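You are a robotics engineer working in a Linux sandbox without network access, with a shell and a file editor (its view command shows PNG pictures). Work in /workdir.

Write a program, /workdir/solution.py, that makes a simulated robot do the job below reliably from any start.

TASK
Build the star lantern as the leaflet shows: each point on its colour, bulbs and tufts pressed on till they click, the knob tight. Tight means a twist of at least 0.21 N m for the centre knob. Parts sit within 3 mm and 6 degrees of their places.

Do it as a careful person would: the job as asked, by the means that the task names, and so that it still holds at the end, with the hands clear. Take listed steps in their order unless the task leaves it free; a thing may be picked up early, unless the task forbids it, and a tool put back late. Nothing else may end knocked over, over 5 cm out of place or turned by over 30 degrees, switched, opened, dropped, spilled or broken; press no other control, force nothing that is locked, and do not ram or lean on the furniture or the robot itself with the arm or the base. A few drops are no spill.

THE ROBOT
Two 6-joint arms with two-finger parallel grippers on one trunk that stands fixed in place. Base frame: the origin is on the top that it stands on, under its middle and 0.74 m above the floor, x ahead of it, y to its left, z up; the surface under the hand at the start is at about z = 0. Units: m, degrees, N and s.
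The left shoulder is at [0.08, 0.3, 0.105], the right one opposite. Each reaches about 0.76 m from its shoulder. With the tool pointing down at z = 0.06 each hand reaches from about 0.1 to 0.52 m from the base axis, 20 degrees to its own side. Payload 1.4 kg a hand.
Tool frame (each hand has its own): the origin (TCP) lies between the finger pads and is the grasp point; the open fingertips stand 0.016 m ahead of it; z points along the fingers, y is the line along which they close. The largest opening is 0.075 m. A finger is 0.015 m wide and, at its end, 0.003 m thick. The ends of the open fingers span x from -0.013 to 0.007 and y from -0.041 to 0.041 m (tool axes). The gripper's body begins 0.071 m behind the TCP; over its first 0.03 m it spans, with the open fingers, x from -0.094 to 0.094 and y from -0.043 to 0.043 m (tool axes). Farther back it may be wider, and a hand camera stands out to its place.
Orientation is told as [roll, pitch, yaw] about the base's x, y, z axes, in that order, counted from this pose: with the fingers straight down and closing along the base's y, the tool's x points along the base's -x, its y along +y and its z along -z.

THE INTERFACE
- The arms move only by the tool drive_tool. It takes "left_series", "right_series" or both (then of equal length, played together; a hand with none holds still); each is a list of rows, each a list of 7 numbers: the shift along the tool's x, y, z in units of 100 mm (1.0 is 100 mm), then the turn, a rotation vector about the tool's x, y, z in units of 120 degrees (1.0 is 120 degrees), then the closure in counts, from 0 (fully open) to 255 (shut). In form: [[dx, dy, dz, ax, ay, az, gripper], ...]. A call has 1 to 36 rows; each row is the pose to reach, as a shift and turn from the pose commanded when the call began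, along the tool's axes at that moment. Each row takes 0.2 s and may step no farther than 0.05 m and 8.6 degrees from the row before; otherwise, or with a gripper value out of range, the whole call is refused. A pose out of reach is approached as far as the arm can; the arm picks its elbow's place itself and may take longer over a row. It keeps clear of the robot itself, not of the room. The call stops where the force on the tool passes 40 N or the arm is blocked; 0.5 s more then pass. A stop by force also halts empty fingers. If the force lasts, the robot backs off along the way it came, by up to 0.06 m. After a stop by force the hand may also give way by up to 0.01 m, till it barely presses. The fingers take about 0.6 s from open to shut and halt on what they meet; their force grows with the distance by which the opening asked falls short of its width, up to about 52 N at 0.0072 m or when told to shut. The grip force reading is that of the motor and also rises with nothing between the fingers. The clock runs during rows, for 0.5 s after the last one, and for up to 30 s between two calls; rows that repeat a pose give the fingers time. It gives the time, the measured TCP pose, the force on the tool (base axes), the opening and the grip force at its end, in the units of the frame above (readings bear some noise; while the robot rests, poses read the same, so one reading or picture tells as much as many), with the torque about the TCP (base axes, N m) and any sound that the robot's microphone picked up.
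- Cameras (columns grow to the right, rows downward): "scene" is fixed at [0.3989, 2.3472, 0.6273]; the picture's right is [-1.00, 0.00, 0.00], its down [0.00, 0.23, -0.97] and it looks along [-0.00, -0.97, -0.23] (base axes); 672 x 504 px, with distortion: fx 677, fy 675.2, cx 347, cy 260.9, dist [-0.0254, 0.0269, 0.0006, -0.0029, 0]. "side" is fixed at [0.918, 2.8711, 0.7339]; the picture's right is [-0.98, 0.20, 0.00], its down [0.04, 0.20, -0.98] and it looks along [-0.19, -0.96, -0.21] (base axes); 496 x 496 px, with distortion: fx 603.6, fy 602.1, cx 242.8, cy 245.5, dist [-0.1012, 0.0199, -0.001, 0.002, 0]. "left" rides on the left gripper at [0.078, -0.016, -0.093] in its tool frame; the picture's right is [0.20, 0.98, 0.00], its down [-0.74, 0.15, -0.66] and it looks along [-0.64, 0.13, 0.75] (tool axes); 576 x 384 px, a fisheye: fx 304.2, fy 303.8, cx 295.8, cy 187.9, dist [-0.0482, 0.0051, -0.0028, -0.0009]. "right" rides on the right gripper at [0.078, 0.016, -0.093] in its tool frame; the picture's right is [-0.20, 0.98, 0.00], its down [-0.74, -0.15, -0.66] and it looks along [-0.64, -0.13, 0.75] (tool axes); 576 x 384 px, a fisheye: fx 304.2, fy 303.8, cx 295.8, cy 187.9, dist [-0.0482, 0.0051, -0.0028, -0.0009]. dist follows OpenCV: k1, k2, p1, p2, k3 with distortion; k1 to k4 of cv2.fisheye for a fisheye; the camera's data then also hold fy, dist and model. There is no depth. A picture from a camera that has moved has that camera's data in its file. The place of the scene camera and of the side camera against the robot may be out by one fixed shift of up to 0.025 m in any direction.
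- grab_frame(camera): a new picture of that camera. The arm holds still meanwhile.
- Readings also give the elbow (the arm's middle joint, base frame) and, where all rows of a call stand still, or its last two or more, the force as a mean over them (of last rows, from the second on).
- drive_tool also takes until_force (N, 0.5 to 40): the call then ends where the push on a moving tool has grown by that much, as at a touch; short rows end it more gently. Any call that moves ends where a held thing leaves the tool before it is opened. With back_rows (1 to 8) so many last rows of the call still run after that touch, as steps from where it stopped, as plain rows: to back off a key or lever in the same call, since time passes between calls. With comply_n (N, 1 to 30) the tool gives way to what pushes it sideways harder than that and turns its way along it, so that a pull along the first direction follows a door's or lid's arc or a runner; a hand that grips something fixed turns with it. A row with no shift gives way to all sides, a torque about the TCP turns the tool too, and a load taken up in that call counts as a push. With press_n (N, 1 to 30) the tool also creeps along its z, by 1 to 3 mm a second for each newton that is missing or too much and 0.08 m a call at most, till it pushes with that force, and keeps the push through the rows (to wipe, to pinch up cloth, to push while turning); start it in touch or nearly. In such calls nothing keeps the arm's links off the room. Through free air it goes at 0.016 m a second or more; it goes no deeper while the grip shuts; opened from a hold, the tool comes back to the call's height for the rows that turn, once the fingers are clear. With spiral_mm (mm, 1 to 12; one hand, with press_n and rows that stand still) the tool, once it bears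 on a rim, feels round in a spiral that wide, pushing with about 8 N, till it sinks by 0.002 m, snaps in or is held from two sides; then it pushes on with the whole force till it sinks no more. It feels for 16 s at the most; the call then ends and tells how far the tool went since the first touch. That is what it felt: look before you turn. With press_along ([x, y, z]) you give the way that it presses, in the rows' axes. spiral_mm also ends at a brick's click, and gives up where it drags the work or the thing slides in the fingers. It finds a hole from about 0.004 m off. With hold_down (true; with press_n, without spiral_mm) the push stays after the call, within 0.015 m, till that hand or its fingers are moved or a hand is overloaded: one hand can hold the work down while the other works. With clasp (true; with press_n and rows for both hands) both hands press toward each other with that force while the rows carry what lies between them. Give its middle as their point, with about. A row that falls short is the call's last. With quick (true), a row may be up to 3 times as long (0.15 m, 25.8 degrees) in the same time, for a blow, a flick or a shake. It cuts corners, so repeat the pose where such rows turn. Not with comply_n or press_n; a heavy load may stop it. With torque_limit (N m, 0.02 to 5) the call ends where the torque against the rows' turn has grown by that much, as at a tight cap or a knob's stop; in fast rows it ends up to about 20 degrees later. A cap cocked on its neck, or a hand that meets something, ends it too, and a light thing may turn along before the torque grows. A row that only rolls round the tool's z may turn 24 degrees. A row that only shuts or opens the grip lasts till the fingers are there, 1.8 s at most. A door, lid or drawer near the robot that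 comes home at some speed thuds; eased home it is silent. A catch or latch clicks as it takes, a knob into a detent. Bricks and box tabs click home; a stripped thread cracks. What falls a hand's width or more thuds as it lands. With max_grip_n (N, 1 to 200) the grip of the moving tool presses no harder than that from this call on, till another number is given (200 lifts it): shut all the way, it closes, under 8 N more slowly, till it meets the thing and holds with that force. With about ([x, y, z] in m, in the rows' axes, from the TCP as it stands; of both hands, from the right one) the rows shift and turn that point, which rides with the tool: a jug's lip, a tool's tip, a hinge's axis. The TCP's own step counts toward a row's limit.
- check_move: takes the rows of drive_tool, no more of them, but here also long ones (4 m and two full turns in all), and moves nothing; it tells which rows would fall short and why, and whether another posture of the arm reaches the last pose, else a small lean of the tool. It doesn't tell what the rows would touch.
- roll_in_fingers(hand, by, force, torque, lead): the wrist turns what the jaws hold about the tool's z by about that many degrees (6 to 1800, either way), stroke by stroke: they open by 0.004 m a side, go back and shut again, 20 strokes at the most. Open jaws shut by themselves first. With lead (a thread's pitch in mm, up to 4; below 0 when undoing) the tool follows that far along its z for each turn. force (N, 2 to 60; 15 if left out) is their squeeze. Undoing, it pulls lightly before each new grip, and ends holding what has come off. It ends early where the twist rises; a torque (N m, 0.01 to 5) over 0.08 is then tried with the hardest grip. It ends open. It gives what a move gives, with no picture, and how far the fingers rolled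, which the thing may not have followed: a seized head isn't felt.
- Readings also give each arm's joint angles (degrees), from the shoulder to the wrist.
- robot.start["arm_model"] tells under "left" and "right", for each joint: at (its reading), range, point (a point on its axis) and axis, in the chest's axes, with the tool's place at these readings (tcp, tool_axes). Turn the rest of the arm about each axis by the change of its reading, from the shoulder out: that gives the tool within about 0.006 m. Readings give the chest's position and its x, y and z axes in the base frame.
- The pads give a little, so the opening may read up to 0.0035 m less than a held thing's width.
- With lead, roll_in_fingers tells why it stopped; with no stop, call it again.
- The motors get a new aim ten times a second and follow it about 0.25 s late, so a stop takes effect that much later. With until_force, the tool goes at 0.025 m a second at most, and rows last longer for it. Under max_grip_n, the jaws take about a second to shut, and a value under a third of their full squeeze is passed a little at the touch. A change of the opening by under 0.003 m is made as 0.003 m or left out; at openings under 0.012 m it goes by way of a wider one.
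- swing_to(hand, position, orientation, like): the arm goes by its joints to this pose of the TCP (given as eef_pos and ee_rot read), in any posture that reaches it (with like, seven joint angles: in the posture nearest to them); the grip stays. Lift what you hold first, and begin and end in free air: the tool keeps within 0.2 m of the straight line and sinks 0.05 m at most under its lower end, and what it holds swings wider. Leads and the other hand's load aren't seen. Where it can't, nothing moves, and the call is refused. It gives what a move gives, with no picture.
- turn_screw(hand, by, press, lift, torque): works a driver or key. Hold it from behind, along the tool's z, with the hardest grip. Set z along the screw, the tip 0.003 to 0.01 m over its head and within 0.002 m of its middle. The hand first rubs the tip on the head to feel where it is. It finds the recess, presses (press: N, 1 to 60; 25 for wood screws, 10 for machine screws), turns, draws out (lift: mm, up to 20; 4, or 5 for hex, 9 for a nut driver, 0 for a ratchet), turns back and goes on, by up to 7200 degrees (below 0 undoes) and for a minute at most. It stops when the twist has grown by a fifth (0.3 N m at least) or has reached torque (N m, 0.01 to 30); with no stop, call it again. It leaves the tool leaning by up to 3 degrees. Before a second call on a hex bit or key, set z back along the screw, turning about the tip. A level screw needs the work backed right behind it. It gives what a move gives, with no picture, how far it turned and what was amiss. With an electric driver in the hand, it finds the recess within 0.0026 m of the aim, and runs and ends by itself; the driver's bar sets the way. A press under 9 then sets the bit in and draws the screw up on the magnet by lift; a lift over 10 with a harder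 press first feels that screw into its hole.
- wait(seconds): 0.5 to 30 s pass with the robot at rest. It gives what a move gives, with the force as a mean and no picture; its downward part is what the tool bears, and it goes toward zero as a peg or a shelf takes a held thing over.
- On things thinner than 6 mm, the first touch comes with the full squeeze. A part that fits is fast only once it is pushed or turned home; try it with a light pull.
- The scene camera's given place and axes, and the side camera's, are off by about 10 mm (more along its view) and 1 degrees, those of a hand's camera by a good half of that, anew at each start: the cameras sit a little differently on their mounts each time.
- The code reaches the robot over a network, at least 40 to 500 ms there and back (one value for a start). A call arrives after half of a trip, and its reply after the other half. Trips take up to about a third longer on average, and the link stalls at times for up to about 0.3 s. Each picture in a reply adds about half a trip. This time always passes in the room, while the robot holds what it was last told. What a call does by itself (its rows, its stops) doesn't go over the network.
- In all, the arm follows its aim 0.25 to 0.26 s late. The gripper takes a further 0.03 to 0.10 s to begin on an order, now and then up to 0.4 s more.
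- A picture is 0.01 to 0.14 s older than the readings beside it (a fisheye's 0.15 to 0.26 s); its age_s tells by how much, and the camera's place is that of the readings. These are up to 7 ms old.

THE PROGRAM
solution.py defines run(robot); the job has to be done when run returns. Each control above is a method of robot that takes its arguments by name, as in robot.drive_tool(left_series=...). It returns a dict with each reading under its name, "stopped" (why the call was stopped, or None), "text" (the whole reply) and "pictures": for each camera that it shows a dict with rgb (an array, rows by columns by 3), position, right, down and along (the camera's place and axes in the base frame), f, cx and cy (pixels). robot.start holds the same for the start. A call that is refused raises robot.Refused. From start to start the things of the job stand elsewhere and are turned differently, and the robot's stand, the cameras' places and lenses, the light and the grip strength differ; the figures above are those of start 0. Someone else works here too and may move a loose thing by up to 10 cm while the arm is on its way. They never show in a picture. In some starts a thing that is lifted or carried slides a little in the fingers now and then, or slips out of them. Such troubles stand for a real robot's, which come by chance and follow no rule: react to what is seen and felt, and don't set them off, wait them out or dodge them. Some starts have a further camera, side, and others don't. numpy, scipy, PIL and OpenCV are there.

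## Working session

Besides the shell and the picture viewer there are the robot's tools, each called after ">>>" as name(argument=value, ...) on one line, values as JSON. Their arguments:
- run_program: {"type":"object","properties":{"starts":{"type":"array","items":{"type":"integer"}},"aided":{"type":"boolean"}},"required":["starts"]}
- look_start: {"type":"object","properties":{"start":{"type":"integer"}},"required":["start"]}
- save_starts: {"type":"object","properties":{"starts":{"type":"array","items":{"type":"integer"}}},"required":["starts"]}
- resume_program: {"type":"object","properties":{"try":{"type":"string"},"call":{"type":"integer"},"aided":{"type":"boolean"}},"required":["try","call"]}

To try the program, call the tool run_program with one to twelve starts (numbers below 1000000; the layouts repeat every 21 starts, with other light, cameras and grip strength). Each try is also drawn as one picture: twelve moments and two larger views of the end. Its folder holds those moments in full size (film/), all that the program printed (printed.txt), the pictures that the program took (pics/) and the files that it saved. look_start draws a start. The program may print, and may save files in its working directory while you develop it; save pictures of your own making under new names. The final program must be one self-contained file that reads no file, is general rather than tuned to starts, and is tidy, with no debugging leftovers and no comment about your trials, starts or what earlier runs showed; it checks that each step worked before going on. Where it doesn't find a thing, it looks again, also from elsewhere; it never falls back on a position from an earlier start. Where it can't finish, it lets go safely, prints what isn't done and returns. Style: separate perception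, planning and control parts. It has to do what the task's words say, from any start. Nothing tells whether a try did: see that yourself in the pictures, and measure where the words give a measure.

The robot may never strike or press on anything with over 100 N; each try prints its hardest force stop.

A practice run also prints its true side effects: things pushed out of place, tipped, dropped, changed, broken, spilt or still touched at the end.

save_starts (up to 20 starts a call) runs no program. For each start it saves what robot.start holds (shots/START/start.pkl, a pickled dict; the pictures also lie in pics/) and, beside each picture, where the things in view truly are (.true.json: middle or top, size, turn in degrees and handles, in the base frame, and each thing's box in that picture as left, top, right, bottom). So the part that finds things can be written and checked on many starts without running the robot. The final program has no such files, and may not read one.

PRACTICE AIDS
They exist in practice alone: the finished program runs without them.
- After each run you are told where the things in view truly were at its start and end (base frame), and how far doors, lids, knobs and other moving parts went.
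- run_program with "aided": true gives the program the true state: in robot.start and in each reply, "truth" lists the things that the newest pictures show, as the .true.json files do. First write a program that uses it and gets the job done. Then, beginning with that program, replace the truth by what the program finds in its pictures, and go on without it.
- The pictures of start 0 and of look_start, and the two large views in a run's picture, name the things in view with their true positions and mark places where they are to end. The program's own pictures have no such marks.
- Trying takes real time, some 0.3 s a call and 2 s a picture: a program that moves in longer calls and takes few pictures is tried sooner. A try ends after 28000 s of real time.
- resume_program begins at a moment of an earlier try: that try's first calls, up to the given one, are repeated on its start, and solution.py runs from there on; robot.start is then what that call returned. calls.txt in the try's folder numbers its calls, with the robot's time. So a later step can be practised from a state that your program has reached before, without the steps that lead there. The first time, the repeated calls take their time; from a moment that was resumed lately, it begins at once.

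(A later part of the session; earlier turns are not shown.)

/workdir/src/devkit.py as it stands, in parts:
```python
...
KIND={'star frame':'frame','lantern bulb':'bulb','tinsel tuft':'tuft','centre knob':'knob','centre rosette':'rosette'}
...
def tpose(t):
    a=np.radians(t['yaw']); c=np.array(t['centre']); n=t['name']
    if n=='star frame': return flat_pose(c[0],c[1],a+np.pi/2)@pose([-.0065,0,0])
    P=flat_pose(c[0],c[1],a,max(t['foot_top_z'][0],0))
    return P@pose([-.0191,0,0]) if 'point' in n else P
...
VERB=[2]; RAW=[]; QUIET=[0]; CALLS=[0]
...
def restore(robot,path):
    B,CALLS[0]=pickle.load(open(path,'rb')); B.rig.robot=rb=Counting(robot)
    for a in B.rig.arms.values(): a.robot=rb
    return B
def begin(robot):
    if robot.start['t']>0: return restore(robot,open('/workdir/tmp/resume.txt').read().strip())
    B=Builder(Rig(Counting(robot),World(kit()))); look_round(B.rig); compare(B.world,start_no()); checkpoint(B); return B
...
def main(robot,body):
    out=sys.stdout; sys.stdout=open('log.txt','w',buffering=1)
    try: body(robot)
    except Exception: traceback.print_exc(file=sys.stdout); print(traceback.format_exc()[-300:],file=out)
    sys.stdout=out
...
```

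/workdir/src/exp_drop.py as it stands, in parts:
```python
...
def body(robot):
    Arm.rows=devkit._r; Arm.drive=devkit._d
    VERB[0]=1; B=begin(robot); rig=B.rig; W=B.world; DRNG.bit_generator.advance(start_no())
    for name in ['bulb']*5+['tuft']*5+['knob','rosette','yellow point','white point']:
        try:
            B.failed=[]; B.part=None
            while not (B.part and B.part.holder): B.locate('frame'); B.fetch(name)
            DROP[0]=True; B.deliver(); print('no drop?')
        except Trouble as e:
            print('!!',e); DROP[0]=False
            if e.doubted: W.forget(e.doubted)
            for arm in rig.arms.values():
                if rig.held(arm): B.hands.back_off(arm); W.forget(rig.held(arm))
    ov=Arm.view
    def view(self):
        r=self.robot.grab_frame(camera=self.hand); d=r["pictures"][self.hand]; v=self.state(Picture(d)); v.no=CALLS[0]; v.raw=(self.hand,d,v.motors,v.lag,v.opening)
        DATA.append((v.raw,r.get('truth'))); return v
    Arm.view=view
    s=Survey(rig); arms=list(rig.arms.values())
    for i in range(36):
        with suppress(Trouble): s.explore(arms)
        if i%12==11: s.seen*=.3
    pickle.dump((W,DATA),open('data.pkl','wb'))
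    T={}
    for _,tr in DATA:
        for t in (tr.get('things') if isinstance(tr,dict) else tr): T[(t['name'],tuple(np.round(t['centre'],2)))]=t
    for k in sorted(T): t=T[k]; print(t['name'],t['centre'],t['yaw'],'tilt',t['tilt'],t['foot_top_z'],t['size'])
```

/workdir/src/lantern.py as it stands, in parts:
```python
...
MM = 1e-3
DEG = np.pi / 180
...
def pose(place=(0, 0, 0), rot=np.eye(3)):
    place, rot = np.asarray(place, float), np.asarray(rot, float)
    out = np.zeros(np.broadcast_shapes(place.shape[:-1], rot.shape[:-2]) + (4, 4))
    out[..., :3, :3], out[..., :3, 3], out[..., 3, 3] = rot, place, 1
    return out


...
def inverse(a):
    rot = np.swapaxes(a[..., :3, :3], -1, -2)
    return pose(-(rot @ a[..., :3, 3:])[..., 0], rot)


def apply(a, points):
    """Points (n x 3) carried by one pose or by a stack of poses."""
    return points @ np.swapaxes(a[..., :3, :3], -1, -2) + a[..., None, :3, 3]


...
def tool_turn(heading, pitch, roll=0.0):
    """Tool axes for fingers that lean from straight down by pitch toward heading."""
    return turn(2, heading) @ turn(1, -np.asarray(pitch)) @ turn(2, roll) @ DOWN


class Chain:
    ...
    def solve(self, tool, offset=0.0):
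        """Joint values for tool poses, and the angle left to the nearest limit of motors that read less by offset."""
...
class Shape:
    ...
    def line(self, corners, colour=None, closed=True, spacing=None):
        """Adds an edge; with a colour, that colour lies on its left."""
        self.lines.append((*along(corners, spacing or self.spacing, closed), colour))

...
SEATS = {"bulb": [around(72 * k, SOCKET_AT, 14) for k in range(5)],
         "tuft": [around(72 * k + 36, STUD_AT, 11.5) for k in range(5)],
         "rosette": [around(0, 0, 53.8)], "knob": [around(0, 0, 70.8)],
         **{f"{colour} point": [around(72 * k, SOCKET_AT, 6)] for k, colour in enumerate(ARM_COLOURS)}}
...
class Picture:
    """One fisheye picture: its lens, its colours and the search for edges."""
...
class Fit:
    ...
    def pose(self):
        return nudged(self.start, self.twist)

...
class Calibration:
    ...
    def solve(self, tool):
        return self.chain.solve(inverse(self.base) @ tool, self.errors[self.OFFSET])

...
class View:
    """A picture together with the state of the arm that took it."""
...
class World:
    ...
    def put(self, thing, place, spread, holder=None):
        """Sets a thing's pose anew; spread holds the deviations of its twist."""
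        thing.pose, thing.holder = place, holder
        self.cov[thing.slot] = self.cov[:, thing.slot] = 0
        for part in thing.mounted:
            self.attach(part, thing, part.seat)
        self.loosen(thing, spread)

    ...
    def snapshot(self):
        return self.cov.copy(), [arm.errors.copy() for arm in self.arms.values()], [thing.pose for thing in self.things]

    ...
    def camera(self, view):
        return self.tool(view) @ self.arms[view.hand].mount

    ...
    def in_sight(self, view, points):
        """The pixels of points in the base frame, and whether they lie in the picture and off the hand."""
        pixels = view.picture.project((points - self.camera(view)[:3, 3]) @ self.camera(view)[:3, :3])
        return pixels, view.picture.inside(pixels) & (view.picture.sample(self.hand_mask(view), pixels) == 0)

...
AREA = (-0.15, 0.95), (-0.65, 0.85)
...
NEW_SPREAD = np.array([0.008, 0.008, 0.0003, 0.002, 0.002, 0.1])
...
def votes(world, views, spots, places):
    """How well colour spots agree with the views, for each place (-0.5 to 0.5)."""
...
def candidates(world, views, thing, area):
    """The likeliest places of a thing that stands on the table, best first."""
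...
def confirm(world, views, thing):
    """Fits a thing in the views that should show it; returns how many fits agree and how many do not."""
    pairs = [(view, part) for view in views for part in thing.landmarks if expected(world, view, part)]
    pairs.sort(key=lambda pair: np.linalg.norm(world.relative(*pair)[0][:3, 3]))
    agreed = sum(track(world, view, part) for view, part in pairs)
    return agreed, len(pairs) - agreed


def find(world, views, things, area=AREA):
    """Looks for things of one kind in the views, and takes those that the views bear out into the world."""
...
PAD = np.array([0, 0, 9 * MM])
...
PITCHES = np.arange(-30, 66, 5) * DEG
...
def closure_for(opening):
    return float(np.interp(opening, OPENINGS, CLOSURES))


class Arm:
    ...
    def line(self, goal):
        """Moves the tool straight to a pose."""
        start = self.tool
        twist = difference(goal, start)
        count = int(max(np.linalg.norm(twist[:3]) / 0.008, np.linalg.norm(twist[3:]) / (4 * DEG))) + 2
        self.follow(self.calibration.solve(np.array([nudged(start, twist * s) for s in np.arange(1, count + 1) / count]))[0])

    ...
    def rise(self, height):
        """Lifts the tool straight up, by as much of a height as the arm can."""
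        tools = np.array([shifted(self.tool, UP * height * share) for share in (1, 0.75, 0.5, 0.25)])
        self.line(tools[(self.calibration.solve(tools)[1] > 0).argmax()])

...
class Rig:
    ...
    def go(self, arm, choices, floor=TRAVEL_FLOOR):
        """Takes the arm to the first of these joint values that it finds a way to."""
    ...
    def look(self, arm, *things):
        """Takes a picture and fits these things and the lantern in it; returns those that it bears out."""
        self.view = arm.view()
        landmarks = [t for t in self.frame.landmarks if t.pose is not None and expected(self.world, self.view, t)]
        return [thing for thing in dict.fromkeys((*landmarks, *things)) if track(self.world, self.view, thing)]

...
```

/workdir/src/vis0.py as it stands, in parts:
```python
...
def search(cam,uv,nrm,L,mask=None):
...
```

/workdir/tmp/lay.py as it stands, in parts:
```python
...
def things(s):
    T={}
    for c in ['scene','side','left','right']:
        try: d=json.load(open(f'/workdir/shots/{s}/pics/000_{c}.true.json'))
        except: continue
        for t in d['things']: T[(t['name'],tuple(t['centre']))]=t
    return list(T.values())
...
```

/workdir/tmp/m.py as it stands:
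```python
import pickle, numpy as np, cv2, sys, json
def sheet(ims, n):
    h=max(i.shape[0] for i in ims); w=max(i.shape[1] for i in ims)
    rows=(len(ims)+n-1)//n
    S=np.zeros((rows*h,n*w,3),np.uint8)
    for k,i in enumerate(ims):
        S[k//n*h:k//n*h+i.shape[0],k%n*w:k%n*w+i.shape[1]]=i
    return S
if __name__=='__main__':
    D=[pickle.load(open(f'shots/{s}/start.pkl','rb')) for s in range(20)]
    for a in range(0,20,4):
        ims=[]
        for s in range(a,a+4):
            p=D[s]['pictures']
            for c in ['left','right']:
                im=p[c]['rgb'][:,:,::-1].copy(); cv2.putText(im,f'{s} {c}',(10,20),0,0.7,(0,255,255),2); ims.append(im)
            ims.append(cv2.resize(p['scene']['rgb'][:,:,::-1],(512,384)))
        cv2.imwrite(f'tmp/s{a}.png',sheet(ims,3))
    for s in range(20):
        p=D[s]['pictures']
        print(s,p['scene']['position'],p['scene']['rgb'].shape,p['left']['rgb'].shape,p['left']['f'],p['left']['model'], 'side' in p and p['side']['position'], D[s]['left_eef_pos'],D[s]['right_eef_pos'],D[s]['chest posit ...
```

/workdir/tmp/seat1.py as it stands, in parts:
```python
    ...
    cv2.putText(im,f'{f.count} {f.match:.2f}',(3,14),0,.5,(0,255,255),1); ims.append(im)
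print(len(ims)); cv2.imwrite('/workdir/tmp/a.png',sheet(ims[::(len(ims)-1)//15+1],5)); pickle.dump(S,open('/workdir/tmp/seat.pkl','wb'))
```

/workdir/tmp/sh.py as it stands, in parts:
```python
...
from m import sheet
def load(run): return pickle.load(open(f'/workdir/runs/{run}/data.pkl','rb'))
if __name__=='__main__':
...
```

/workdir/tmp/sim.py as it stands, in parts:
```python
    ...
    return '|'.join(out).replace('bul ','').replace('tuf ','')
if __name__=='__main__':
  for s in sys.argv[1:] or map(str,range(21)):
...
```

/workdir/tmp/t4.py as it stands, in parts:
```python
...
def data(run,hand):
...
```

>>> run_program(starts=[42,47], aided=true)

```text
start 42: the program ran to its end; ended at 840 s after 402 calls; force stops 0; side effects: none; picture: runs/035_start42/film.png
truly, at the start (base frame, m): star frame middle [0.471, 0.162, 0.039], turned -129.0 degrees; red star point middle [0.639, 0.358, 0.032], turned 45.0 degrees; yellow star point middle [0.35, -0.033, 0.032], turned -42.0 degrees; green star point middle [0.718, 0.282, 0.032], turned 49.0 degrees; blue star point middle [0.531, 0.47, 0.032], turned 47.0 degrees; white star point middle [0.303, -0.145, 0.032], turned -48.0 degrees; centre rosette middle [0.194, -0.241, 0.009], turned -152.0 degrees; lantern bulb middle [0.236, 0.254, 0.022], turned -132.0 degrees; lantern bulb middle [0.208, 0.222, 0.022], turned -132.0 degrees; lantern bulb middle [0.18, 0.191, 0.022], turned -132.0 degrees; lantern bulb middle [0.152, 0.16, 0.022], turned -132.0 degrees; lantern bulb middle [0.125, 0.128, 0.022], turned -132.0 degrees; tinsel tuft middle [0.264, 0.083, 0.014], turned -130.0 degrees; tinsel tuft middle [0.208, 0.046, 0.014], turned -111.0 degrees; tinsel tuft middle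 [0.239, -0.028, 0.014], turned -138.0 degrees; tinsel tuft middle [0.182, -0.13, 0.014], turned -134.0 degrees
truly, at the end (base frame, m): star frame middle [0.471, 0.162, 0.039], turned -129.0 degrees; red star point middle [0.639, 0.358, 0.032], turned 45.0 degrees; yellow star point middle [0.352, -0.041, 0.032], turned -30.0 degrees; green star point middle [0.718, 0.282, 0.032], turned 49.0 degrees; blue star point middle [0.531, 0.47, 0.032], turned 47.0 degrees; white star point middle [0.47, -0.058, 0.025], turned 18.0 degrees; centre rosette middle [0.45, 0.033, 0.017], turned -122.0 degrees; lantern bulb middle [0.235, 0.255, 0.022], turned -132.0 degrees; lantern bulb middle [0.202, 0.332, 0.009], turned -27.0 degrees; lantern bulb middle [0.191, 0.188, 0.032], turned -132.0 degrees; lantern bulb middle [0.151, 0.161, 0.022], turned -131.0 degrees; lantern bulb middle [0.182, 0.12, 0.009], turned -80.0 degrees; tinsel tuft middle [0.353, 0.093, 0.025], turned -111.0 degrees; tinsel tuft middle [0.266, 0.213, 0.014], turned 39.0 degrees; tinsel tuft middle [0.302, 0.052, 0.013], turned -85.0 degrees; tinsel tuft middle [0.257, -0.068, 0.013], turned -99.0 degrees

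start 47: the program ran to its end; ended at 413 s after 161 calls; force stops 0; side effects: none; picture: runs/035_start47/film.png
truly, at the start (base frame, m): star frame middle [0.36, 0.282, 0.039], turned -91.0 degrees; red star point middle [0.341, 0.603, 0.032], turned 78.0 degrees; yellow star point middle [0.466, 0.063, 0.032], turned -3.0 degrees; green star point middle [0.456, 0.603, 0.032], turned 98.0 degrees; blue star point middle [0.195, 0.527, 0.032], turned 103.0 degrees; white star point middle [0.518, -0.057, 0.032], turned 2.0 degrees; centre rosette middle [0.397, -0.169, 0.009], turned -98.0 degrees; lantern bulb middle [0.157, 0.079, 0.022], turned -109.0 degrees; lantern bulb middle [0.143, 0.04, 0.022], turned -109.0 degrees; lantern bulb middle [0.129, 0.0, 0.022], turned -109.0 degrees; lantern bulb middle [0.115, -0.04, 0.022], turned -109.0 degrees; tinsel tuft middle [0.264, 0.081, 0.014], turned -95.0 degrees; tinsel tuft middle [0.358, 0.092, 0.014], turned -112.0 degrees; tinsel tuft middle [0.387, -0.046, 0.014], turned -99.0 degrees; tinsel tuft middle [0.269, 0.033, 0.014], turned -87.0 degrees; tinsel tuft middle [0.216, -0.012, 0.014], turned -124.0 degrees
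truly, at the end (base frame, m): star frame middle [0.379, 0.372, 0.039], turned -87.0 degrees; red star point middle [0.341, 0.603, 0.032], turned 78.0 degrees; yellow star point middle [0.466, 0.063, 0.032], turned -3.0 degrees; green star point middle [0.456, 0.603, 0.032], turned 98.0 degrees; blue star point middle [0.195, 0.527, 0.032], turned 103.0 degrees; white star point middle [0.518, -0.057, 0.032], turned 2.0 degrees; centre rosette middle [0.397, -0.169, 0.009], turned -98.0 degrees; lantern bulb middle [0.296, 0.137, 0.009], turned -67.0 degrees; lantern bulb middle [0.344, 0.373, 0.02], turned 26.0 degrees; lantern bulb middle [0.313, 0.17, 0.009], turned -25.0 degrees; lantern bulb middle [0.131, -0.099, 0.009], turned -89.0 degrees; lantern bulb middle [0.099, -0.073, 0.022], turned -111.0 degrees; tinsel tuft middle [0.264, 0.081, 0.014], turned -95.0 degrees; tinsel tuft middle [0.358, 0.092, 0.014], turned -112.0 degrees; tinsel tuft middle [0.387, -0.046, 0.014], turned -99.0 degrees; tinsel tuft middle [0.269, 0.033, 0.014], turned -87.0 degrees
self.part, self.seat = self.choose(name)
                           ~~~~~~~~~~~^^^^^^
  File "/workdir/src/lantern.py", line 2230, in choose
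    targets = np.array([costs(parts[0], self.frame.pose @ seat) for seat in seats])
                              ~~~~~^^^
IndexError: list index out of range
```

```bash
cd /workdir; for s in 42 47; do echo == $s; grep -v "^   fit\|^  miss\|^    trim\|^  seat\|^  dipped\|pressed\|slide?\|opening\|grip off\|held \|find " runs/035_start$s/log.txt | cut -c1-150 | tail -95; done
```

```text
== 42
SURVEY leaflet [ 0.2  -0.02] -1, red  2, whit 4, blue 1, gree 3, yell 2, rose 3, knob 999, tuft 1, tuft 2, tuft 2, tuft 2, tuft 77, bulb 1, bulb 1, bu
checkpoint 77 left 18 cpu 31
  == bulb left cost 1.80 pitch 10 [0.2  0.22]  @78
   DROP at row 3 of 9 [0.42 0.22 0.11]
!! dropped on purpose
  == bulb left cost 1.80 pitch 10 [0.12 0.13]  @95
   TRUTH lantern bulb [0.202, 0.332, 0.009] -27.0 tilt 90 [0.0, 0.019]
   DROP at row 3 of 18 [0.22 0.11 0.11]
!! dropped on purpose
  == bulb left cost 1.70 pitch 10 [0.23 0.25]  @112
   TRUTH lantern bulb [0.182, 0.12, 0.009] -80.0 tilt 90 [-0.003, 0.022]
   DROP at row 0 of 9 [0.33 0.24 0.12]
!! dropped on purpose
  == bulb left cost 1.80 pitch 10 [0.17 0.19]  @133
   DROP at row 1 of 9 [0.31 0.16 0.12]
!! dropped on purpose
  == bulb left cost 1.70 pitch 10 [0.14 0.16]  @151
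   DROP at row 0 of 11 [0.23 0.14 0.11]
!! dropped on purpose
  == tuft left cost 0.70 pitch 10 [0.2  0.05]  @168
   DROP at row 2 of 8 [0.33 0.09 0.09]
!! dropped on purpose
  == tuft left cost 0.70 pitch 10 [0.25 0.08]  @183
   TRUTH tinsel tuft [0.256, 0.052, 0.014] -101.0 tilt 0 [0.0, 0.029]
   TRUTH tinsel tuft [0.262, 0.044, 0.014] -103.0 tilt 0 [0.0, 0.029]
    heard: snap @210
no drop?
  == tuft left cost 0.80 pitch 10 [ 0.14 -0.  ]  @215
   DROP at row 4 of 13 [0.32 0.14 0.09]
!! dropped on purpose
  == tuft left cost 0.70 pitch 10 [ 0.23 -0.03]  @230
   DROP at row 4 of 14 [0.32 0.09 0.1 ]
!! dropped on purpose
  == tuft left cost 0.70 pitch 15 [ 0.17 -0.13]  @245
   TRUTH tinsel tuft [0.302, 0.052, 0.013] -85.0 tilt 90 [-0.003, 0.03]
   DROP at row 3 of 17 [0.33 0.   0.11]
!! dropped on purpose
  == knob left cost 3.20 pitch 25 [ 0.09 -0.02]  @260
   TRUTH tinsel tuft [0.257, -0.068, 0.013] -99.0 tilt 90 [-0.003, 0.03]
   DROP at row 13 of 32 [0.34 0.03 0.15]
!! dropped on purpose
  == rosette left cost 2.40 pitch 45 [ 0.18 -0.24]  @275
   TRUTH tinsel tuft [0.266, 0.213, 0.014] 39.0 tilt 0 [0.0, 0.029]
   DROP at row 12 of 18 [0.47 0.15 0.15]
    heard: thud @289
!! dropped on purpose
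  == yellow point left cost 1.00 pitch 20 [ 0.33 -0.02]  @292
   TRUTH centre rosette [0.45, 0.031, 0.017] -122.0 tilt 11 [-0.003, 0.038]
   DROP at row 2 of 14 [0.37 0.03 0.14]
!! dropped on purpose
  == white point left cost 0.70 pitch 25 [ 0.28 -0.13]  @310
   TRUTH yellow star point [0.352, -0.041, 0.032] -30.0 tilt 0 [0.0, 0.063]
   DROP at row 8 of 16 [0.51 0.12 0.17]
!! dropped on purpose
blue star point [0.531, 0.47, 0.032] 47.0 tilt 0 [0.0, 0.063] [0.126, 0.079, 0.063]
centre rosette [0.45, 0.033, 0.017] -122.0 tilt 11 [-0.003, 0.038] [0.088, 0.084, 0.018]
green star point [0.718, 0.282, 0.032] 49.0 tilt 0 [0.0, 0.063] [0.126, 0.079, 0.063]
lantern bulb [0.151, 0.161, 0.022] -131.0 tilt 0 [0.006, 0.038] [0.018, 0.018, 0.032]
lantern bulb [0.182, 0.12, 0.009] -80.0 tilt 90 [-0.003, 0.022] [0.018, 0.018, 0.032]
lantern bulb [0.191, 0.188, 0.032] -132.0 tilt 0 [0.016, 0.048] [0.018, 0.018, 0.032]
lantern bulb [0.202, 0.332, 0.009] -27.0 tilt 90 [0.0, 0.019] [0.018, 0.018, 0.032]
lantern bulb [0.235, 0.255, 0.022] -132.0 tilt 0 [0.006, 0.038] [0.018, 0.018, 0.032]
red star point [0.639, 0.358, 0.032] 45.0 tilt 0 [0.0, 0.063] [0.126, 0.079, 0.063]
star frame [0.471, 0.162, 0.039] -129.0 tilt 0 [-0.001, 0.078] [0.299, 0.301, 0.079]
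tinsel tuft [0.257, -0.068, 0.013] -99.0 tilt 90 [-0.003, 0.03] [0.027, 0.027, 0.028]
tinsel tuft [0.266, 0.213, 0.014] 39.0 tilt 0 [0.0, 0.029] [0.027, 0.027, 0.028]
tinsel tuft [0.302, 0.052, 0.013] -85.0 tilt 90 [-0.003, 0.03] [0.027, 0.027, 0.028]
tinsel tuft [0.353, 0.093, 0.025] -111.0 tilt 0 [0.011, 0.04] [0.027, 0.027, 0.028]
white star point [0.47, -0.058, 0.025] 18.0 tilt 90 [-0.036, 0.086] [0.126, 0.079, 0.063]
yellow star point [0.352, -0.041, 0.032] -30.0 tilt 0 [0.0, 0.063] [0.126, 0.079, 0.063]
== 47
   TRUTH star frame [0.379, 0.372, 0.039] -87.0 tilt 0 [-0.001, 0.078]
  !! frame moved in survey @8
  SHORT [  8.15   5.75 -17.3   17.6   16.95  -8.79] 
SURVEY leaflet [ 0.18 -0.03] 3, red  86, whit 106, blue 78, gree 94, yell 101, rose 104, knob 999, tuft 60, tuft 16, tuft 40, tuft 100, tuft 90, bulb 
checkpoint 92 left 18 cpu 35
  == bulb left cost 1.50 pitch 15 [0.14 0.04]  @93
   DROP at row 15 of 21 [0.4  0.41 0.1 ]
!! dropped on purpose
  == bulb left cost 1.50 pitch 15 [0.15 0.08]  @110
   TRUTH lantern bulb [0.344, 0.373, 0.02] 26.0 tilt 111 [0.002, 0.037]
   DROP at row 3 of 18 [0.31 0.19 0.12]
!! dropped on purpose
  == bulb left cost 1.50 pitch 15 [ 0.13 -0.  ]  @127
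   TRUTH lantern bulb [0.296, 0.137, 0.009] -67.0 tilt 90 [-0.003, 0.021]
   DROP at row 10 of 19 [0.33 0.29 0.1 ]
!! dropped on purpose
  == bulb left cost 1.60 pitch 15 [ 0.11 -0.04]  @144
   TRUTH lantern bulb [0.313, 0.17, 0.009] -25.0 tilt 90 [-0.003, 0.021]
   DROP at row 0 of 16 [0.22 0.01 0.1 ]
!! dropped on purpose
Traceback (most recent call last):
  File "/workdir/src/devkit.py", line 111, in main
    try: body(robot)
         ~~~~^^^^^^^
  File "/workdir/src/exp_drop.py", line 10, in body
    while not (B.part and B.part.holder): B.locate('frame'); B.fetch(name)
                                                             ~~~~~~~^^^^^^
  File "/workdir/src/lantern.py", line 2283, in fetch
    self.part, self.seat = self.choose(name)
                           ~~~~~~~~~~~^^^^^^
  File "/workdir/src/lantern.py", line 2230, in choose
    targets = np.array([costs(parts[0], self.frame.pose @ seat) for seat in seats])
                              ~~~~~^^^
IndexError: list index out of range
```

```bash
cd /workdir && cat > tmp/sv.py <<'EOF'
import sys; sys.path[:0]=['/workdir/src']
from devkit import *
import devkit, copy, glob
devkit.QUIET[0]=1; lantern.log_fit=lambda *a:None; lantern.find=devkit._find
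def mkview(raw):
    h,d,m,l,o=raw; v=View(h,Picture(d),m,l,o); v.raw=raw; v.no=0; return v
def truth_of(DATA):
    T=[]
    for _,tr in DATA:
        tr=tr.get('things') if isinstance(tr,dict) else tr
        for t in tr or []:
            n=t['name']; k=n.split()[0]+' point' if 'point' in n else KIND.get(n)
            if not k: continue
            c=np.array(t['centre'])
            if k not in('bulb','tuft'): T=[x for x in T if x[0]!=k]
            T=[x for x in T if x[0]!=k or np.linalg.norm(x[1]['centre']-c)>.01]+[(k,t)]
    return T
def load(s):
    MARK,W1,DATA=pickle.load(open(f'/workdir/runs/034_start{s}/survey.pkl','rb'))
    return MARK,W1,DATA,truth_of(DATA)
def err(W,T,name,p):
    A=tpose(dict(T)['frame'])@inverse(W.things[0].pose)
    return min([np.linalg.norm((A@p-tpose(t))[:2,3])*1000 for k,t in T if k==name]+[999])
STARTS=[42,43,44,46,47,49,51,52,55,56,58,59]
if __name__=='__main__':
  for s in map(int,sys.argv[1:]):
    MARK,W1,DATA,T=load(s); W=MARK['world']; f=MARK['first']
    views=[mkview(r) for r,_ in DATA[f-MARK['nviews']:f+9]][-24:]
    print(s,len(DATA),f,MARK['last'],'truth',len(T),'final:',[(t.name,round(e)) for t in W1.things if t.name in SEATS for e in [999 if t.pose is None else err(W1,T,t.name,t.pose)] if e>7])
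    for name in SEATS:
        th=[t for t in W.things if t.name==name]; t=th[0]; out=[]
        for place in itertools.islice(candidates(W,views,t,AREA),len(th)+4):
            b=W.snapshot(); sc=votes(W,views,t.shape.spots+t.shape.halo,place[None])[0]
            W.put(t,place,NEW_SPREAD*[1,1,1,1,1,not t.shape.round]); F=[]
            lantern.log_fit=lambda w,v,tt,fit:F.append(fit)
            a,r=confirm(W,views,t); e=err(W,T,name,t.pose); sc2=votes(W,views,t.shape.spots+t.shape.halo,t.pose[None])[0]
            out.append(f"{'T' if e<8 else 'F'} v{sc:.2f}/{sc2:.2f} {a}:{r} m{np.mean([x.match for x in F]+[0]*(not F)):.2f} t{np.mean([x.tint for x in F]+[0]*(not F)):.2f}"); W.restore(b)
        print('   ',name[:6],' | '.join(out))
EOF
(python tmp/sv.py 42 43 44 46 47 49 > tmp/s1.txt 2>&1 &) ; python tmp/sv.py 51 52 55 56 58 59 > tmp/s2.txt 2>&1; sleep 15; cat tmp/s1.txt tmp/s2.txt | grep "^[0-9]\|bulb\|Error" | cut -c1-330
```

```text
42 31 12 21 truth 16 final: [('knob', 999), ('tuft', 75)]
    bulb T v0.38/0.38 2:0 m0.96 t0.91 | T v0.36/0.36 2:0 m0.96 t0.90 | T v0.34/0.33 1:0 m1.00 t0.96 | T v0.33/0.32 2:0 m0.99 t0.82 | T v0.32/0.31 2:0 m0.91 t0.83 | F v0.25/0.14 1:0 m0.60 t0.81 | F v0.24/0.18 1:0 m0.73 t0.83 | F v0.26/0.23 1:0 m0.67 t0.88 | F v0.21/0.21 0:1 m0.43 t0.84
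43 31 12 26 truth 16 final: [('knob', 999), ('tuft', 113)]
    bulb T v0.35/0.35 2:0 m0.93 t0.88 | T v0.33/0.30 1:0 m0.84 t0.79 | T v0.32/0.31 1:0 m1.00 t0.97 | T v0.31/0.30 2:0 m0.89 t0.83 | F v0.25/0.22 2:1 m0.59 t0.93 | T v0.26/0.26 1:0 m0.91 t0.74 | F v0.22/0.18 2:1 m0.59 t0.90 | F v0.21/0.21 0:3 m0.45 t0.94 | F v0.20/0.18 3:0 m0.59 t0.87
44 31 12 26 truth 16 final: [('knob', 999), ('tuft', 68)]
    bulb T v0.35/0.35 1:0 m0.96 t0.82 | T v0.37/0.35 2:0 m0.99 t0.89 | T v0.34/0.33 2:0 m0.96 t0.79 | T v0.30/0.32 2:0 m0.92 t0.79 | T v0.25/0.25 1:0 m1.00 t0.83 | F v0.18/0.08 1:0 m0.60 t0.90 | F v0.20/0.20 0:1 m0.51 t0.93 | F v0.16/0.13 1:0 m0.55 t0.94 | F v0.17/0.07 1:0 m0.64 t0.90
46 31 12 31 truth 17 final: [('knob', 999), ('bulb', 354)]
    bulb T v0.35/0.36 2:0 m0.96 t0.89 | T v0.33/0.33 2:0 m0.95 t0.88 | T v0.31/0.30 1:0 m1.00 t0.85 | T v0.28/0.32 1:0 m0.96 t0.84 | T v0.30/0.32 1:0 m0.94 t0.84 | F v0.15/0.15 0:0 m0.00 t0.00 | F v0.15/0.15 0:0 m0.00 t0.00 | F v0.16/0.16 0:0 m0.00 t0.00 | F v0.15/0.15 0:0 m0.00 t0.00
47 31 12 21 truth 17 final: [('knob', 999)]
    bulb T v0.39/0.39 1:0 m1.00 t0.96 | T v0.31/0.31 4:0 m0.94 t0.88 | T v0.33/0.33 4:0 m0.94 t0.87 | T v0.31/0.32 4:0 m0.93 t0.89 | T v0.34/0.34 3:0 m0.95 t0.87 | F v0.21/0.21 0:1 m0.43 t0.90 | F v0.20/0.20 0:3 m0.39 t0.77 | F v0.19/0.19 0:2 m0.39 t0.96 | F v0.17/0.17 0:1 m0.47 t0.96
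49 41 12 41 truth 16 final: [('yellow point', 51), ('knob', 999), ('tuft', 94)]
    bulb T v0.34/0.34 2:0 m0.97 t0.88 | T v0.31/0.32 4:0 m0.97 t0.84 | T v0.30/0.33 2:0 m0.86 t0.91 | T v0.29/0.31 3:0 m0.93 t0.83 | F v0.16/0.16 0:0 m0.00 t0.00 | F v0.12/0.12 0:0 m0.00 t0.00 | F v0.12/0.12 0:0 m0.00 t0.00 | F v0.12/0.12 0:0 m0.00 t0.00 | F v0.12/0.12 0:1 m0.30 t0.46
51 36 12 36 truth 17 final: [('blue point', 9), ('knob', 999), ('bulb', 291)]
    bulb T v0.29/0.27 1:0 m1.00 t0.82 | F v0.25/0.16 1:1 m0.59 t0.95 | T v0.30/0.24 2:0 m0.91 t0.71 | T v0.23/0.22 1:0 m0.97 t0.76 | T v0.23/0.23 0:0 m0.00 t0.00 | T v0.24/0.23 1:0 m0.98 t0.73 | F v0.28/0.20 1:0 m0.60 t0.96 | F v0.21/0.21 0:1 m0.53 t0.96 | F v0.22/0.22 2:1 m0.62 t0.95
52 33 14 33 truth 16 final: [('knob', 999), ('tuft', 104), ('bulb', 453)]
    bulb T v0.31/0.28 4:0 m0.91 t0.77 | T v0.30/0.28 3:0 m0.93 t0.79 | T v0.33/0.31 3:0 m0.93 t0.82 | F v0.22/0.22 0:1 m0.45 t0.96 | F v0.21/0.21 0:1 m0.45 t0.96 | F v0.19/0.19 0:1 m0.47 t0.96 | F v0.20/0.20 2:1 m0.55 t0.90 | F v0.19/0.19 0:0 m0.00 t0.00 | F v0.20/0.20 0:0 m0.00 t0.00
55 36 12 36 truth 17 final: [('knob', 999)]
    bulb T v0.36/0.36 4:0 m0.95 t0.86 | T v0.36/0.35 4:0 m0.95 t0.86 | T v0.36/0.36 4:0 m0.91 t0.91 | T v0.33/0.32 2:0 m0.94 t0.77 | T v0.36/0.35 5:0 m0.93 t0.84 | F v0.21/0.18 2:1 m0.58 t0.90 | F v0.17/-0.00 1:1 m0.59 t0.85 | F v0.18/0.18 0:1 m0.20 t0.95 | F v0.14/0.14 0:0 m0.00 t0.00
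56 41 12 41 truth 17 final: [('blue point', 999), ('knob', 999)]
    bulb T v0.29/0.28 3:0 m0.96 t0.78 | T v0.29/0.27 3:0 m0.99 t0.88 | F v0.21/0.21 0:4 m0.42 t0.94 | F v0.26/0.16 1:2 m0.51 t0.96 | F v0.20/0.20 0:4 m0.36 t0.92 | F v0.19/0.16 1:3 m0.43 t0.95 | F v0.19/0.19 0:3 m0.37 t0.96 | F v0.19/0.19 0:3 m0.36 t0.94 | F v0.19/0.19 0:2 m0.38 t0.93
58 41 12 41 truth 16 final: [('knob', 999), ('tuft', 69), ('tuft', 91)]
    bulb T v0.29/0.25 5:0 m0.89 t0.85 | T v0.27/0.32 4:0 m0.92 t0.87 | T v0.22/0.22 1:0 m1.00 t0.74 | F v0.23/0.10 1:1 m0.46 t0.84 | T v0.22/0.22 5:0 m0.75 t0.83 | T v0.22/0.23 4:0 m0.72 t0.89 | T v0.23/0.18 1:0 m0.95 t0.81 | F v0.18/0.18 0:1 m0.34 t0.90 | F v0.19/0.19 2:1 m0.57 t0.94
59 31 12 26 truth 16 final: [('knob', 999), ('tuft', 64)]
    bulb T v0.38/0.38 4:0 m0.92 t0.90 | T v0.39/0.39 4:0 m0.92 t0.90 | T v0.38/0.39 5:0 m0.93 t0.91 | T v0.36/0.34 4:0 m0.93 t0.86 | T v0.35/0.34 5:0 m0.95 t0.86 | F v0.17/0.17 0:1 m0.51 t0.91 | F v0.16/0.16 0:3 m0.40 t0.80 | F v0.16/0.16 0:3 m0.44 t0.79 | F v0.15/0.03 1:1 m0.50 t0.91
```

```bash
cd /workdir && cat tmp/s1.txt tmp/s2.txt | python -c "
import sys,re,collections
D=collections.defaultdict(list)
for l in sys.stdin:
    if l[0]!=' ': s=l.split()[0]; continue
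    name=l.split()[0]
    for i,c in enumerate(l.strip().split(' ',1)[1].replace('po ','').replace('p ','').split('|') if '/' in l else []):
        m=re.search(r'([TF]) v(\S+)/(\S+) (\d+):(\d+) m(\S+) t(\S+)',c); T,v,v2,a,r,mm,t=m.groups()
        if int(a)>0 or T=='T': D[name if name in('bulb','tuft','knob','rosett') else 'point',T].append(f'{s}:{name[0]}{i} v{v2} {a}:{r} m{mm}')
for k in sorted(D):
    L=sorted(D[k],key=lambda x:float(x.split('m')[-1]),reverse=k[1]=='F'); print(k,len(L),' | '.join(L[:16]))
"
```

```text
('bulb', 'F') 20 42:b6 v0.18 1:0 m0.73 | 42:b7 v0.23 1:0 m0.67 | 44:b8 v0.07 1:0 m0.64 | 51:b8 v0.22 2:1 m0.62 | 42:b5 v0.14 1:0 m0.60 | 44:b5 v0.08 1:0 m0.60 | 51:b6 v0.20 1:0 m0.60 | 43:b4 v0.22 2:1 m0.59 | 43:b6 v0.18 2:1 m0.59 | 43:b8 v0.18 3:0 m0.59 | 51:b1 v0.16 1:1 m0.59 | 55:b6 v-0.00 1:1 m0.59 | 55:b5 v0.18 2:1 m0.58 | 58:b8 v0.19 2:1 m0.57 | 44:b7 v0.13 1:0 m0.55 | 52:b6 v0.20 2:1 m0.55
('bulb', 'T') 55 51:b4 v0.23 0:0 m0.00 | 58:b5 v0.23 4:0 m0.72 | 58:b4 v0.22 5:0 m0.75 | 43:b1 v0.30 1:0 m0.84 | 49:b2 v0.33 2:0 m0.86 | 43:b3 v0.30 2:0 m0.89 | 58:b0 v0.25 5:0 m0.89 | 42:b4 v0.31 2:0 m0.91 | 43:b5 v0.26 1:0 m0.91 | 51:b2 v0.24 2:0 m0.91 | 52:b0 v0.28 4:0 m0.91 | 55:b2 v0.36 4:0 m0.91 | 44:b3 v0.32 2:0 m0.92 | 58:b1 v0.32 4:0 m0.92 | 59:b0 v0.38 4:0 m0.92 | 59:b1 v0.39 4:0 m0.92
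('knob', 'F') 56 55:k0 v0.13 1:0 m1.00 | 44:k3 v0.17 2:0 m0.94 | 44:k0 v0.16 2:0 m0.92 | 49:k0 v0.13 3:0 m0.92 | 47:k1 v0.27 2:0 m0.91 | 47:k2 v0.27 2:0 m0.90 | 43:k0 v0.20 2:0 m0.89 | 59:k0 v0.26 3:0 m0.89 | 59:k1 v0.26 3:0 m0.89 | 47:k0 v0.30 2:0 m0.88 | 51:k3 v0.25 3:0 m0.87 | 51:k0 v0.25 3:0 m0.86 | 58:k0 v0.22 1:0 m0.86 | 58:k2 v0.22 1:0 m0.86 | 56:k0 v0.28 2:0 m0.85 | 56:k1 v0.28 2:0 m0.85
('point', 'F') 18 49:y0 v0.34 2:0 m0.91 | 47:r2 v0.25 2:2 m0.66 | 44:b0 v0.19 2:6 m0.63 | 47:y4 v0.19 2:3 m0.61 | 51:b0 v0.15 1:7 m0.59 | 46:g1 v0.13 1:4 m0.57 | 44:g2 v0.09 2:5 m0.56 | 55:b0 v0.15 1:4 m0.56 | 55:g4 v0.16 1:8 m0.55 | 46:r1 v0.18 1:6 m0.53 | 43:r1 v0.14 1:6 m0.52 | 49:g2 v0.16 1:6 m0.52 | 58:b1 v0.14 1:5 m0.50 | 59:y1 v0.18 1:4 m0.50 | 52:y2 v0.23 1:7 m0.49 | 42:r2 v0.13 1:4 m0.47
('point', 'T') 65 55:g0 v0.16 0:10 m0.54 | 43:b0 v0.18 1:6 m0.55 | 56:r2 v0.20 1:5 m0.55 | 56:g4 v0.20 2:7 m0.55 | 59:b0 v0.19 0:4 m0.55 | 59:y2 v0.24 1:2 m0.55 | 51:r1 v0.09 1:4 m0.57 | 58:r2 v0.25 1:6 m0.57 | 59:y3 v0.21 1:5 m0.57 | 43:r0 v0.25 1:6 m0.58 | 43:r2 v0.25 2:6 m0.58 | 59:r2 v0.18 1:7 m0.58 | 44:r2 v0.27 3:5 m0.61 | 58:r0 v0.28 1:7 m0.61 | 42:b2 v0.24 3:3 m0.68 | 52:y3 v0.33 3:2 m0.72
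('rosett', 'T') 12 46:r0 v0.39 4:0 m0.88 | 44:r0 v0.40 2:0 m0.94 | 49:r0 v0.39 4:0 m0.94 | 55:r0 v0.36 5:0 m0.94 | 59:r0 v0.32 3:0 m0.94 | 42:r0 v0.33 2:0 m0.95 | 51:r0 v0.42 3:0 m0.95 | 52:r0 v0.38 4:0 m0.95 | 58:r0 v0.37 3:0 m0.95 | 43:r0 v0.41 3:0 m0.96 | 47:r0 v0.39 3:0 m0.96 | 56:r0 v0.33 4:0 m0.97
('tuft', 'F') 52 49:t0 v0.39 3:0 m0.92 | 42:t3 v0.32 2:0 m0.90 | 44:t2 v0.36 2:0 m0.84 | 52:t4 v0.29 1:0 m0.83 | 59:t2 v0.37 3:0 m0.83 | 58:t1 v0.37 4:0 m0.77 | 51:t4 v0.26 2:0 m0.70 | 55:t7 v0.25 2:1 m0.64 | 47:t6 v0.28 4:1 m0.63 | 59:t5 v0.23 2:1 m0.62 | 44:t7 v0.19 2:0 m0.61 | 52:t6 v0.25 3:0 m0.61 | 55:t6 v0.25 2:1 m0.61 | 56:t6 v0.25 3:1 m0.60 | 42:t5 v0.18 1:2 m0.59 | 43:t7 v0.28 3:1 m0.59
('tuft', 'T') 53 44:t1 v0.36 4:0 m0.77 | 52:t2 v0.36 5:0 m0.77 | 44:t4 v0.33 1:0 m0.78 | 44:t0 v0.34 2:0 m0.79 | 42:t0 v0.39 5:0 m0.82 | 42:t1 v0.39 5:0 m0.82 | 43:t0 v0.38 3:0 m0.82 | 49:t1 v0.40 4:0 m0.82 | 58:t0 v0.41 6:0 m0.82 | 58:t2 v0.37 5:0 m0.82 | 58:t5 v0.28 4:0 m0.82 | 47:t3 v0.38 6:0 m0.83 | 52:t1 v0.41 4:0 m0.83 | 47:t2 v0.37 6:0 m0.84 | 49:t2 v0.33 3:0 m0.84 | 56:t3 v0.36 3:0 m0.84
```

```bash
cd /workdir && cat > tmp/dv.py <<'EOF'
from sv import *
from m import sheet
def loadd(run):
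    W,DATA=pickle.load(open(f'/workdir/runs/{run}/data.pkl','rb')); return W,[mkview(r) for r,_ in DATA],truth_of(DATA)
def crop(W,v,c,size=.035,out=250):
    cam=W.camera(v); px,seen=W.in_sight(v,c[None]); d=np.linalg.norm(c-cam[:3,3]); h=size/d*304
    M=np.array([[-out/2/h,0,out/2+px[0,0]*out/2/h],[0,-out/2/h,out/2+px[0,1]*out/2/h]])
    return seen[0],d,M
if __name__=='__main__':
    W,V,T=loadd(sys.argv[1]); A=W.things[0].pose@inverse(tpose(dict(T)['frame'])); ims=[]
    for k,t in T:
        if t['tilt']>5 or t['foot_top_z'][0]>.012:
            c=apply(A,np.array([t['centre']]))[0]; print(k,t['centre'],t['yaw'],t['tilt'])
            L=sorted([(d,i,M) for i,v in enumerate(V) for s,d,M in [crop(W,v,c,.035 if k in('bulb','tuft') else .09,210)] if s],key=lambda x:x[0])[:4]
            for d,i,M in L:
                im=cv2.warpAffine(np.asarray(V[i].raw[1]['rgb'])[:,:,::-1],M,(210,210),flags=cv2.INTER_CUBIC); cv2.putText(im,f'{i} {d:.2f}',(3,14),0,.45,(0,255,255),1); ims.append(im)
    cv2.imwrite('/workdir/tmp/a.png',sheet(ims,8))
EOF
cd tmp && python dv.py 035_start42
```

```text
white point [0.47, -0.058, 0.025] 18.0 90
rosette [0.45, 0.033, 0.017] -122.0 11
bulb [0.202, 0.332, 0.009] -27.0 90
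bulb [0.191, 0.188, 0.032] -132.0 0
bulb [0.182, 0.12, 0.009] -80.0 90
tuft [0.302, 0.052, 0.013] -85.0 90
tuft [0.257, -0.068, 0.013] -99.0 90
```

View /workdir/tmp/a.png

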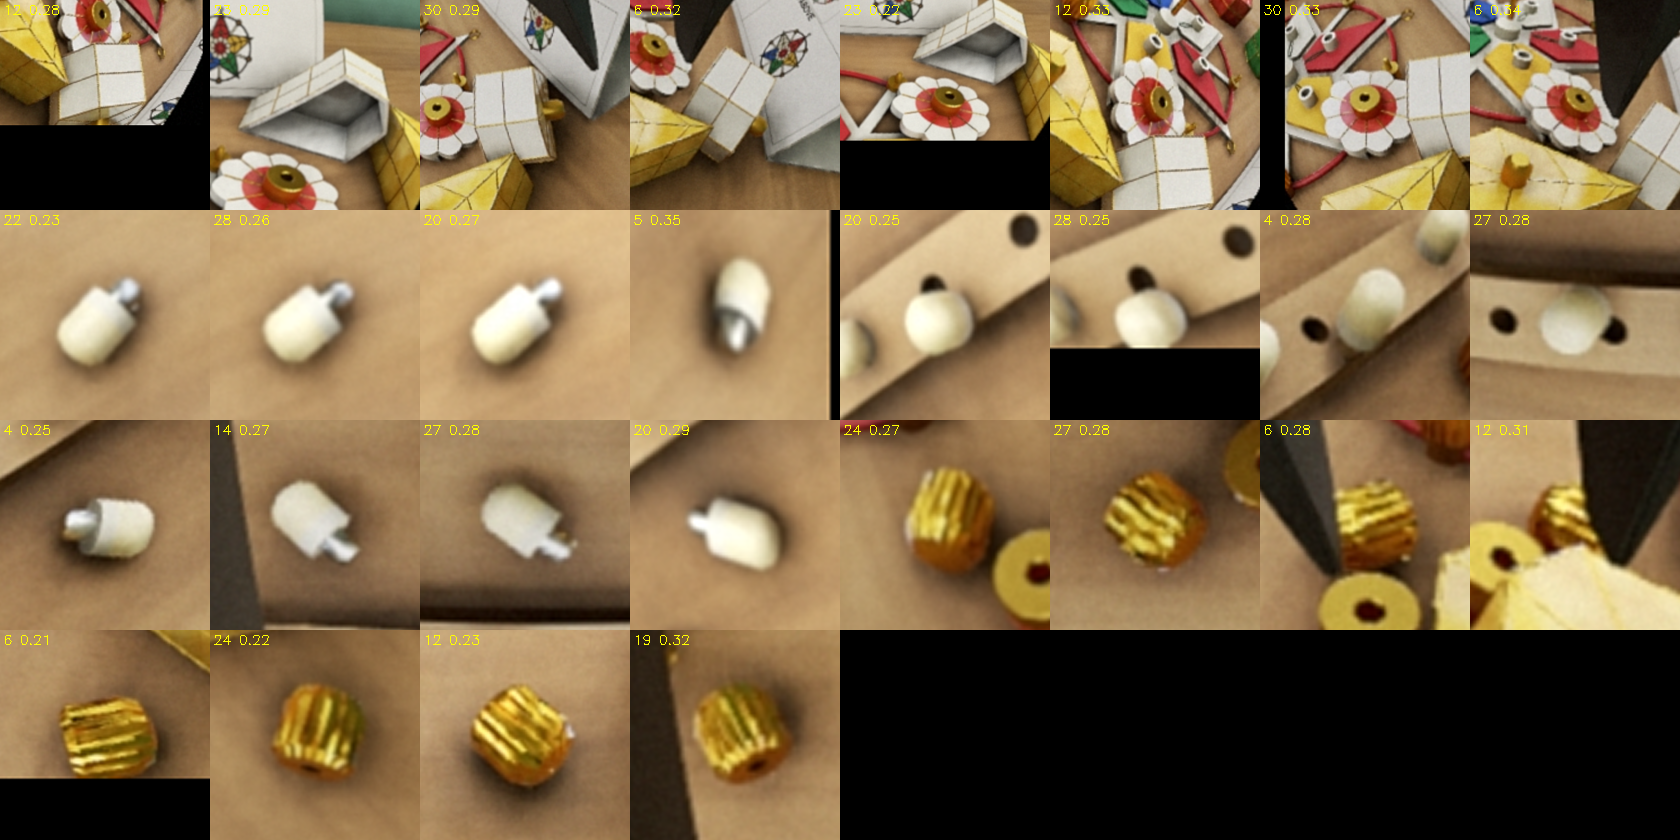

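```bash
cd /workdir
cat > src/exp_lean.py <<'EOF'
from devkit import *
def body(robot):
    B=begin(robot); rig=B.rig; arm=rig.arms['left']; VERB[0]=0; arm.closure=closure_for(.02)
    for pitch in (-20,-45,-55,-65,20,50,60,70):
        rot=tool_turn(-61*DEG if pitch<0 else -45*DEG,pitch*DEG)
        def at(h): return pose(np.array([.33,.47,h])-rot@PAD,rot)
        P=np.array([[8.7,0,13.8],[-7,0,13.5],[-92,0,-53],[79,-16,-94]])*MM
        low=(apply(at(0),P)[:,2]-[0,0,0,.019]).min()
        try:
            rig.go(arm,[arm.calibration.solve(at(.04-low))[0]]); print('pitch',pitch,'low',round(low*1000))
            for h in np.arange(.010,-.024,-.003):
                arm.line(at(h-low)); z=apply(arm.tool,P)[:,2]*1000; w=apply(at(h-low),P)[:,2]*1000
                print('  ',round(h*1000),z,z-w)
                if (z-w).max()>8: break
            rig.look(arm); arm.rise(.05)
        except Trouble as e: print('!!',e)
EOF
cat > solution.py <<'EOF'
import sys; sys.path[:0]=['/workdir/src']
import devkit, exp_lean
def run(robot): devkit.main(robot,exp_lean.body)
EOF
echo /workdir/runs/035_start42/ck77.pkl > tmp/resume.txt
```

```text
(no output)
```

>>> resume_program(try="035_start42", call=77)

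```text
start 42: the program ran to its end; ended at 367 s after 84 calls; force stops 0; side effects: none; picture: runs/036_start42/film.png
truly, at the start (base frame, m): star frame middle [0.471, 0.162, 0.039], turned -129.0 degrees; red star point middle [0.639, 0.358, 0.032], turned 45.0 degrees; yellow star point middle [0.35, -0.033, 0.032], turned -42.0 degrees; green star point middle [0.718, 0.282, 0.032], turned 49.0 degrees; blue star point middle [0.531, 0.47, 0.032], turned 47.0 degrees; white star point middle [0.303, -0.145, 0.032], turned -48.0 degrees; centre rosette middle [0.194, -0.241, 0.009], turned -152.0 degrees; lantern bulb middle [0.236, 0.254, 0.022], turned -132.0 degrees; lantern bulb middle [0.208, 0.222, 0.022], turned -132.0 degrees; lantern bulb middle [0.18, 0.191, 0.022], turned -132.0 degrees; lantern bulb middle [0.152, 0.16, 0.022], turned -132.0 degrees; lantern bulb middle [0.125, 0.128, 0.022], turned -132.0 degrees; tinsel tuft middle [0.264, 0.083, 0.014], turned -130.0 degrees; tinsel tuft middle [0.208, 0.046, 0.014], turned -111.0 degrees; tinsel tuft middle [0.239, -0.028, 0.014], turned -138.0 degrees; tinsel tuft middle [0.182, -0.13, 0.014], turned -134.0 degrees
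truly, at the end (base frame, m): star frame middle [0.471, 0.162, 0.039], turned -129.0 degrees; red star point middle [0.639, 0.358, 0.032], turned 45.0 degrees; yellow star point middle [0.35, -0.033, 0.032], turned -42.0 degrees; green star point middle [0.718, 0.282, 0.032], turned 49.0 degrees; blue star point middle [0.531, 0.47, 0.032], turned 47.0 degrees; white star point middle [0.303, -0.145, 0.032], turned -48.0 degrees; centre rosette middle [0.194, -0.241, 0.009], turned -152.0 degrees; lantern bulb middle [0.236, 0.254, 0.022], turned -132.0 degrees; lantern bulb middle [0.208, 0.222, 0.022], turned -132.0 degrees; lantern bulb middle [0.18, 0.191, 0.022], turned -132.0 degrees; lantern bulb middle [0.152, 0.16, 0.022], turned -132.0 degrees; lantern bulb middle [0.125, 0.128, 0.022], turned -132.0 degrees; tinsel tuft middle [0.264, 0.083, 0.014], turned -130.0 degrees; tinsel tuft middle [0.208, 0.046, 0.014], turned -111.0 degrees; tinsel tuft middle [0.239, -0.028, 0.014], turned -138.0 degrees; tinsel tuft middle [0.182, -0.13, 0.014], turned -134.0 degrees
```

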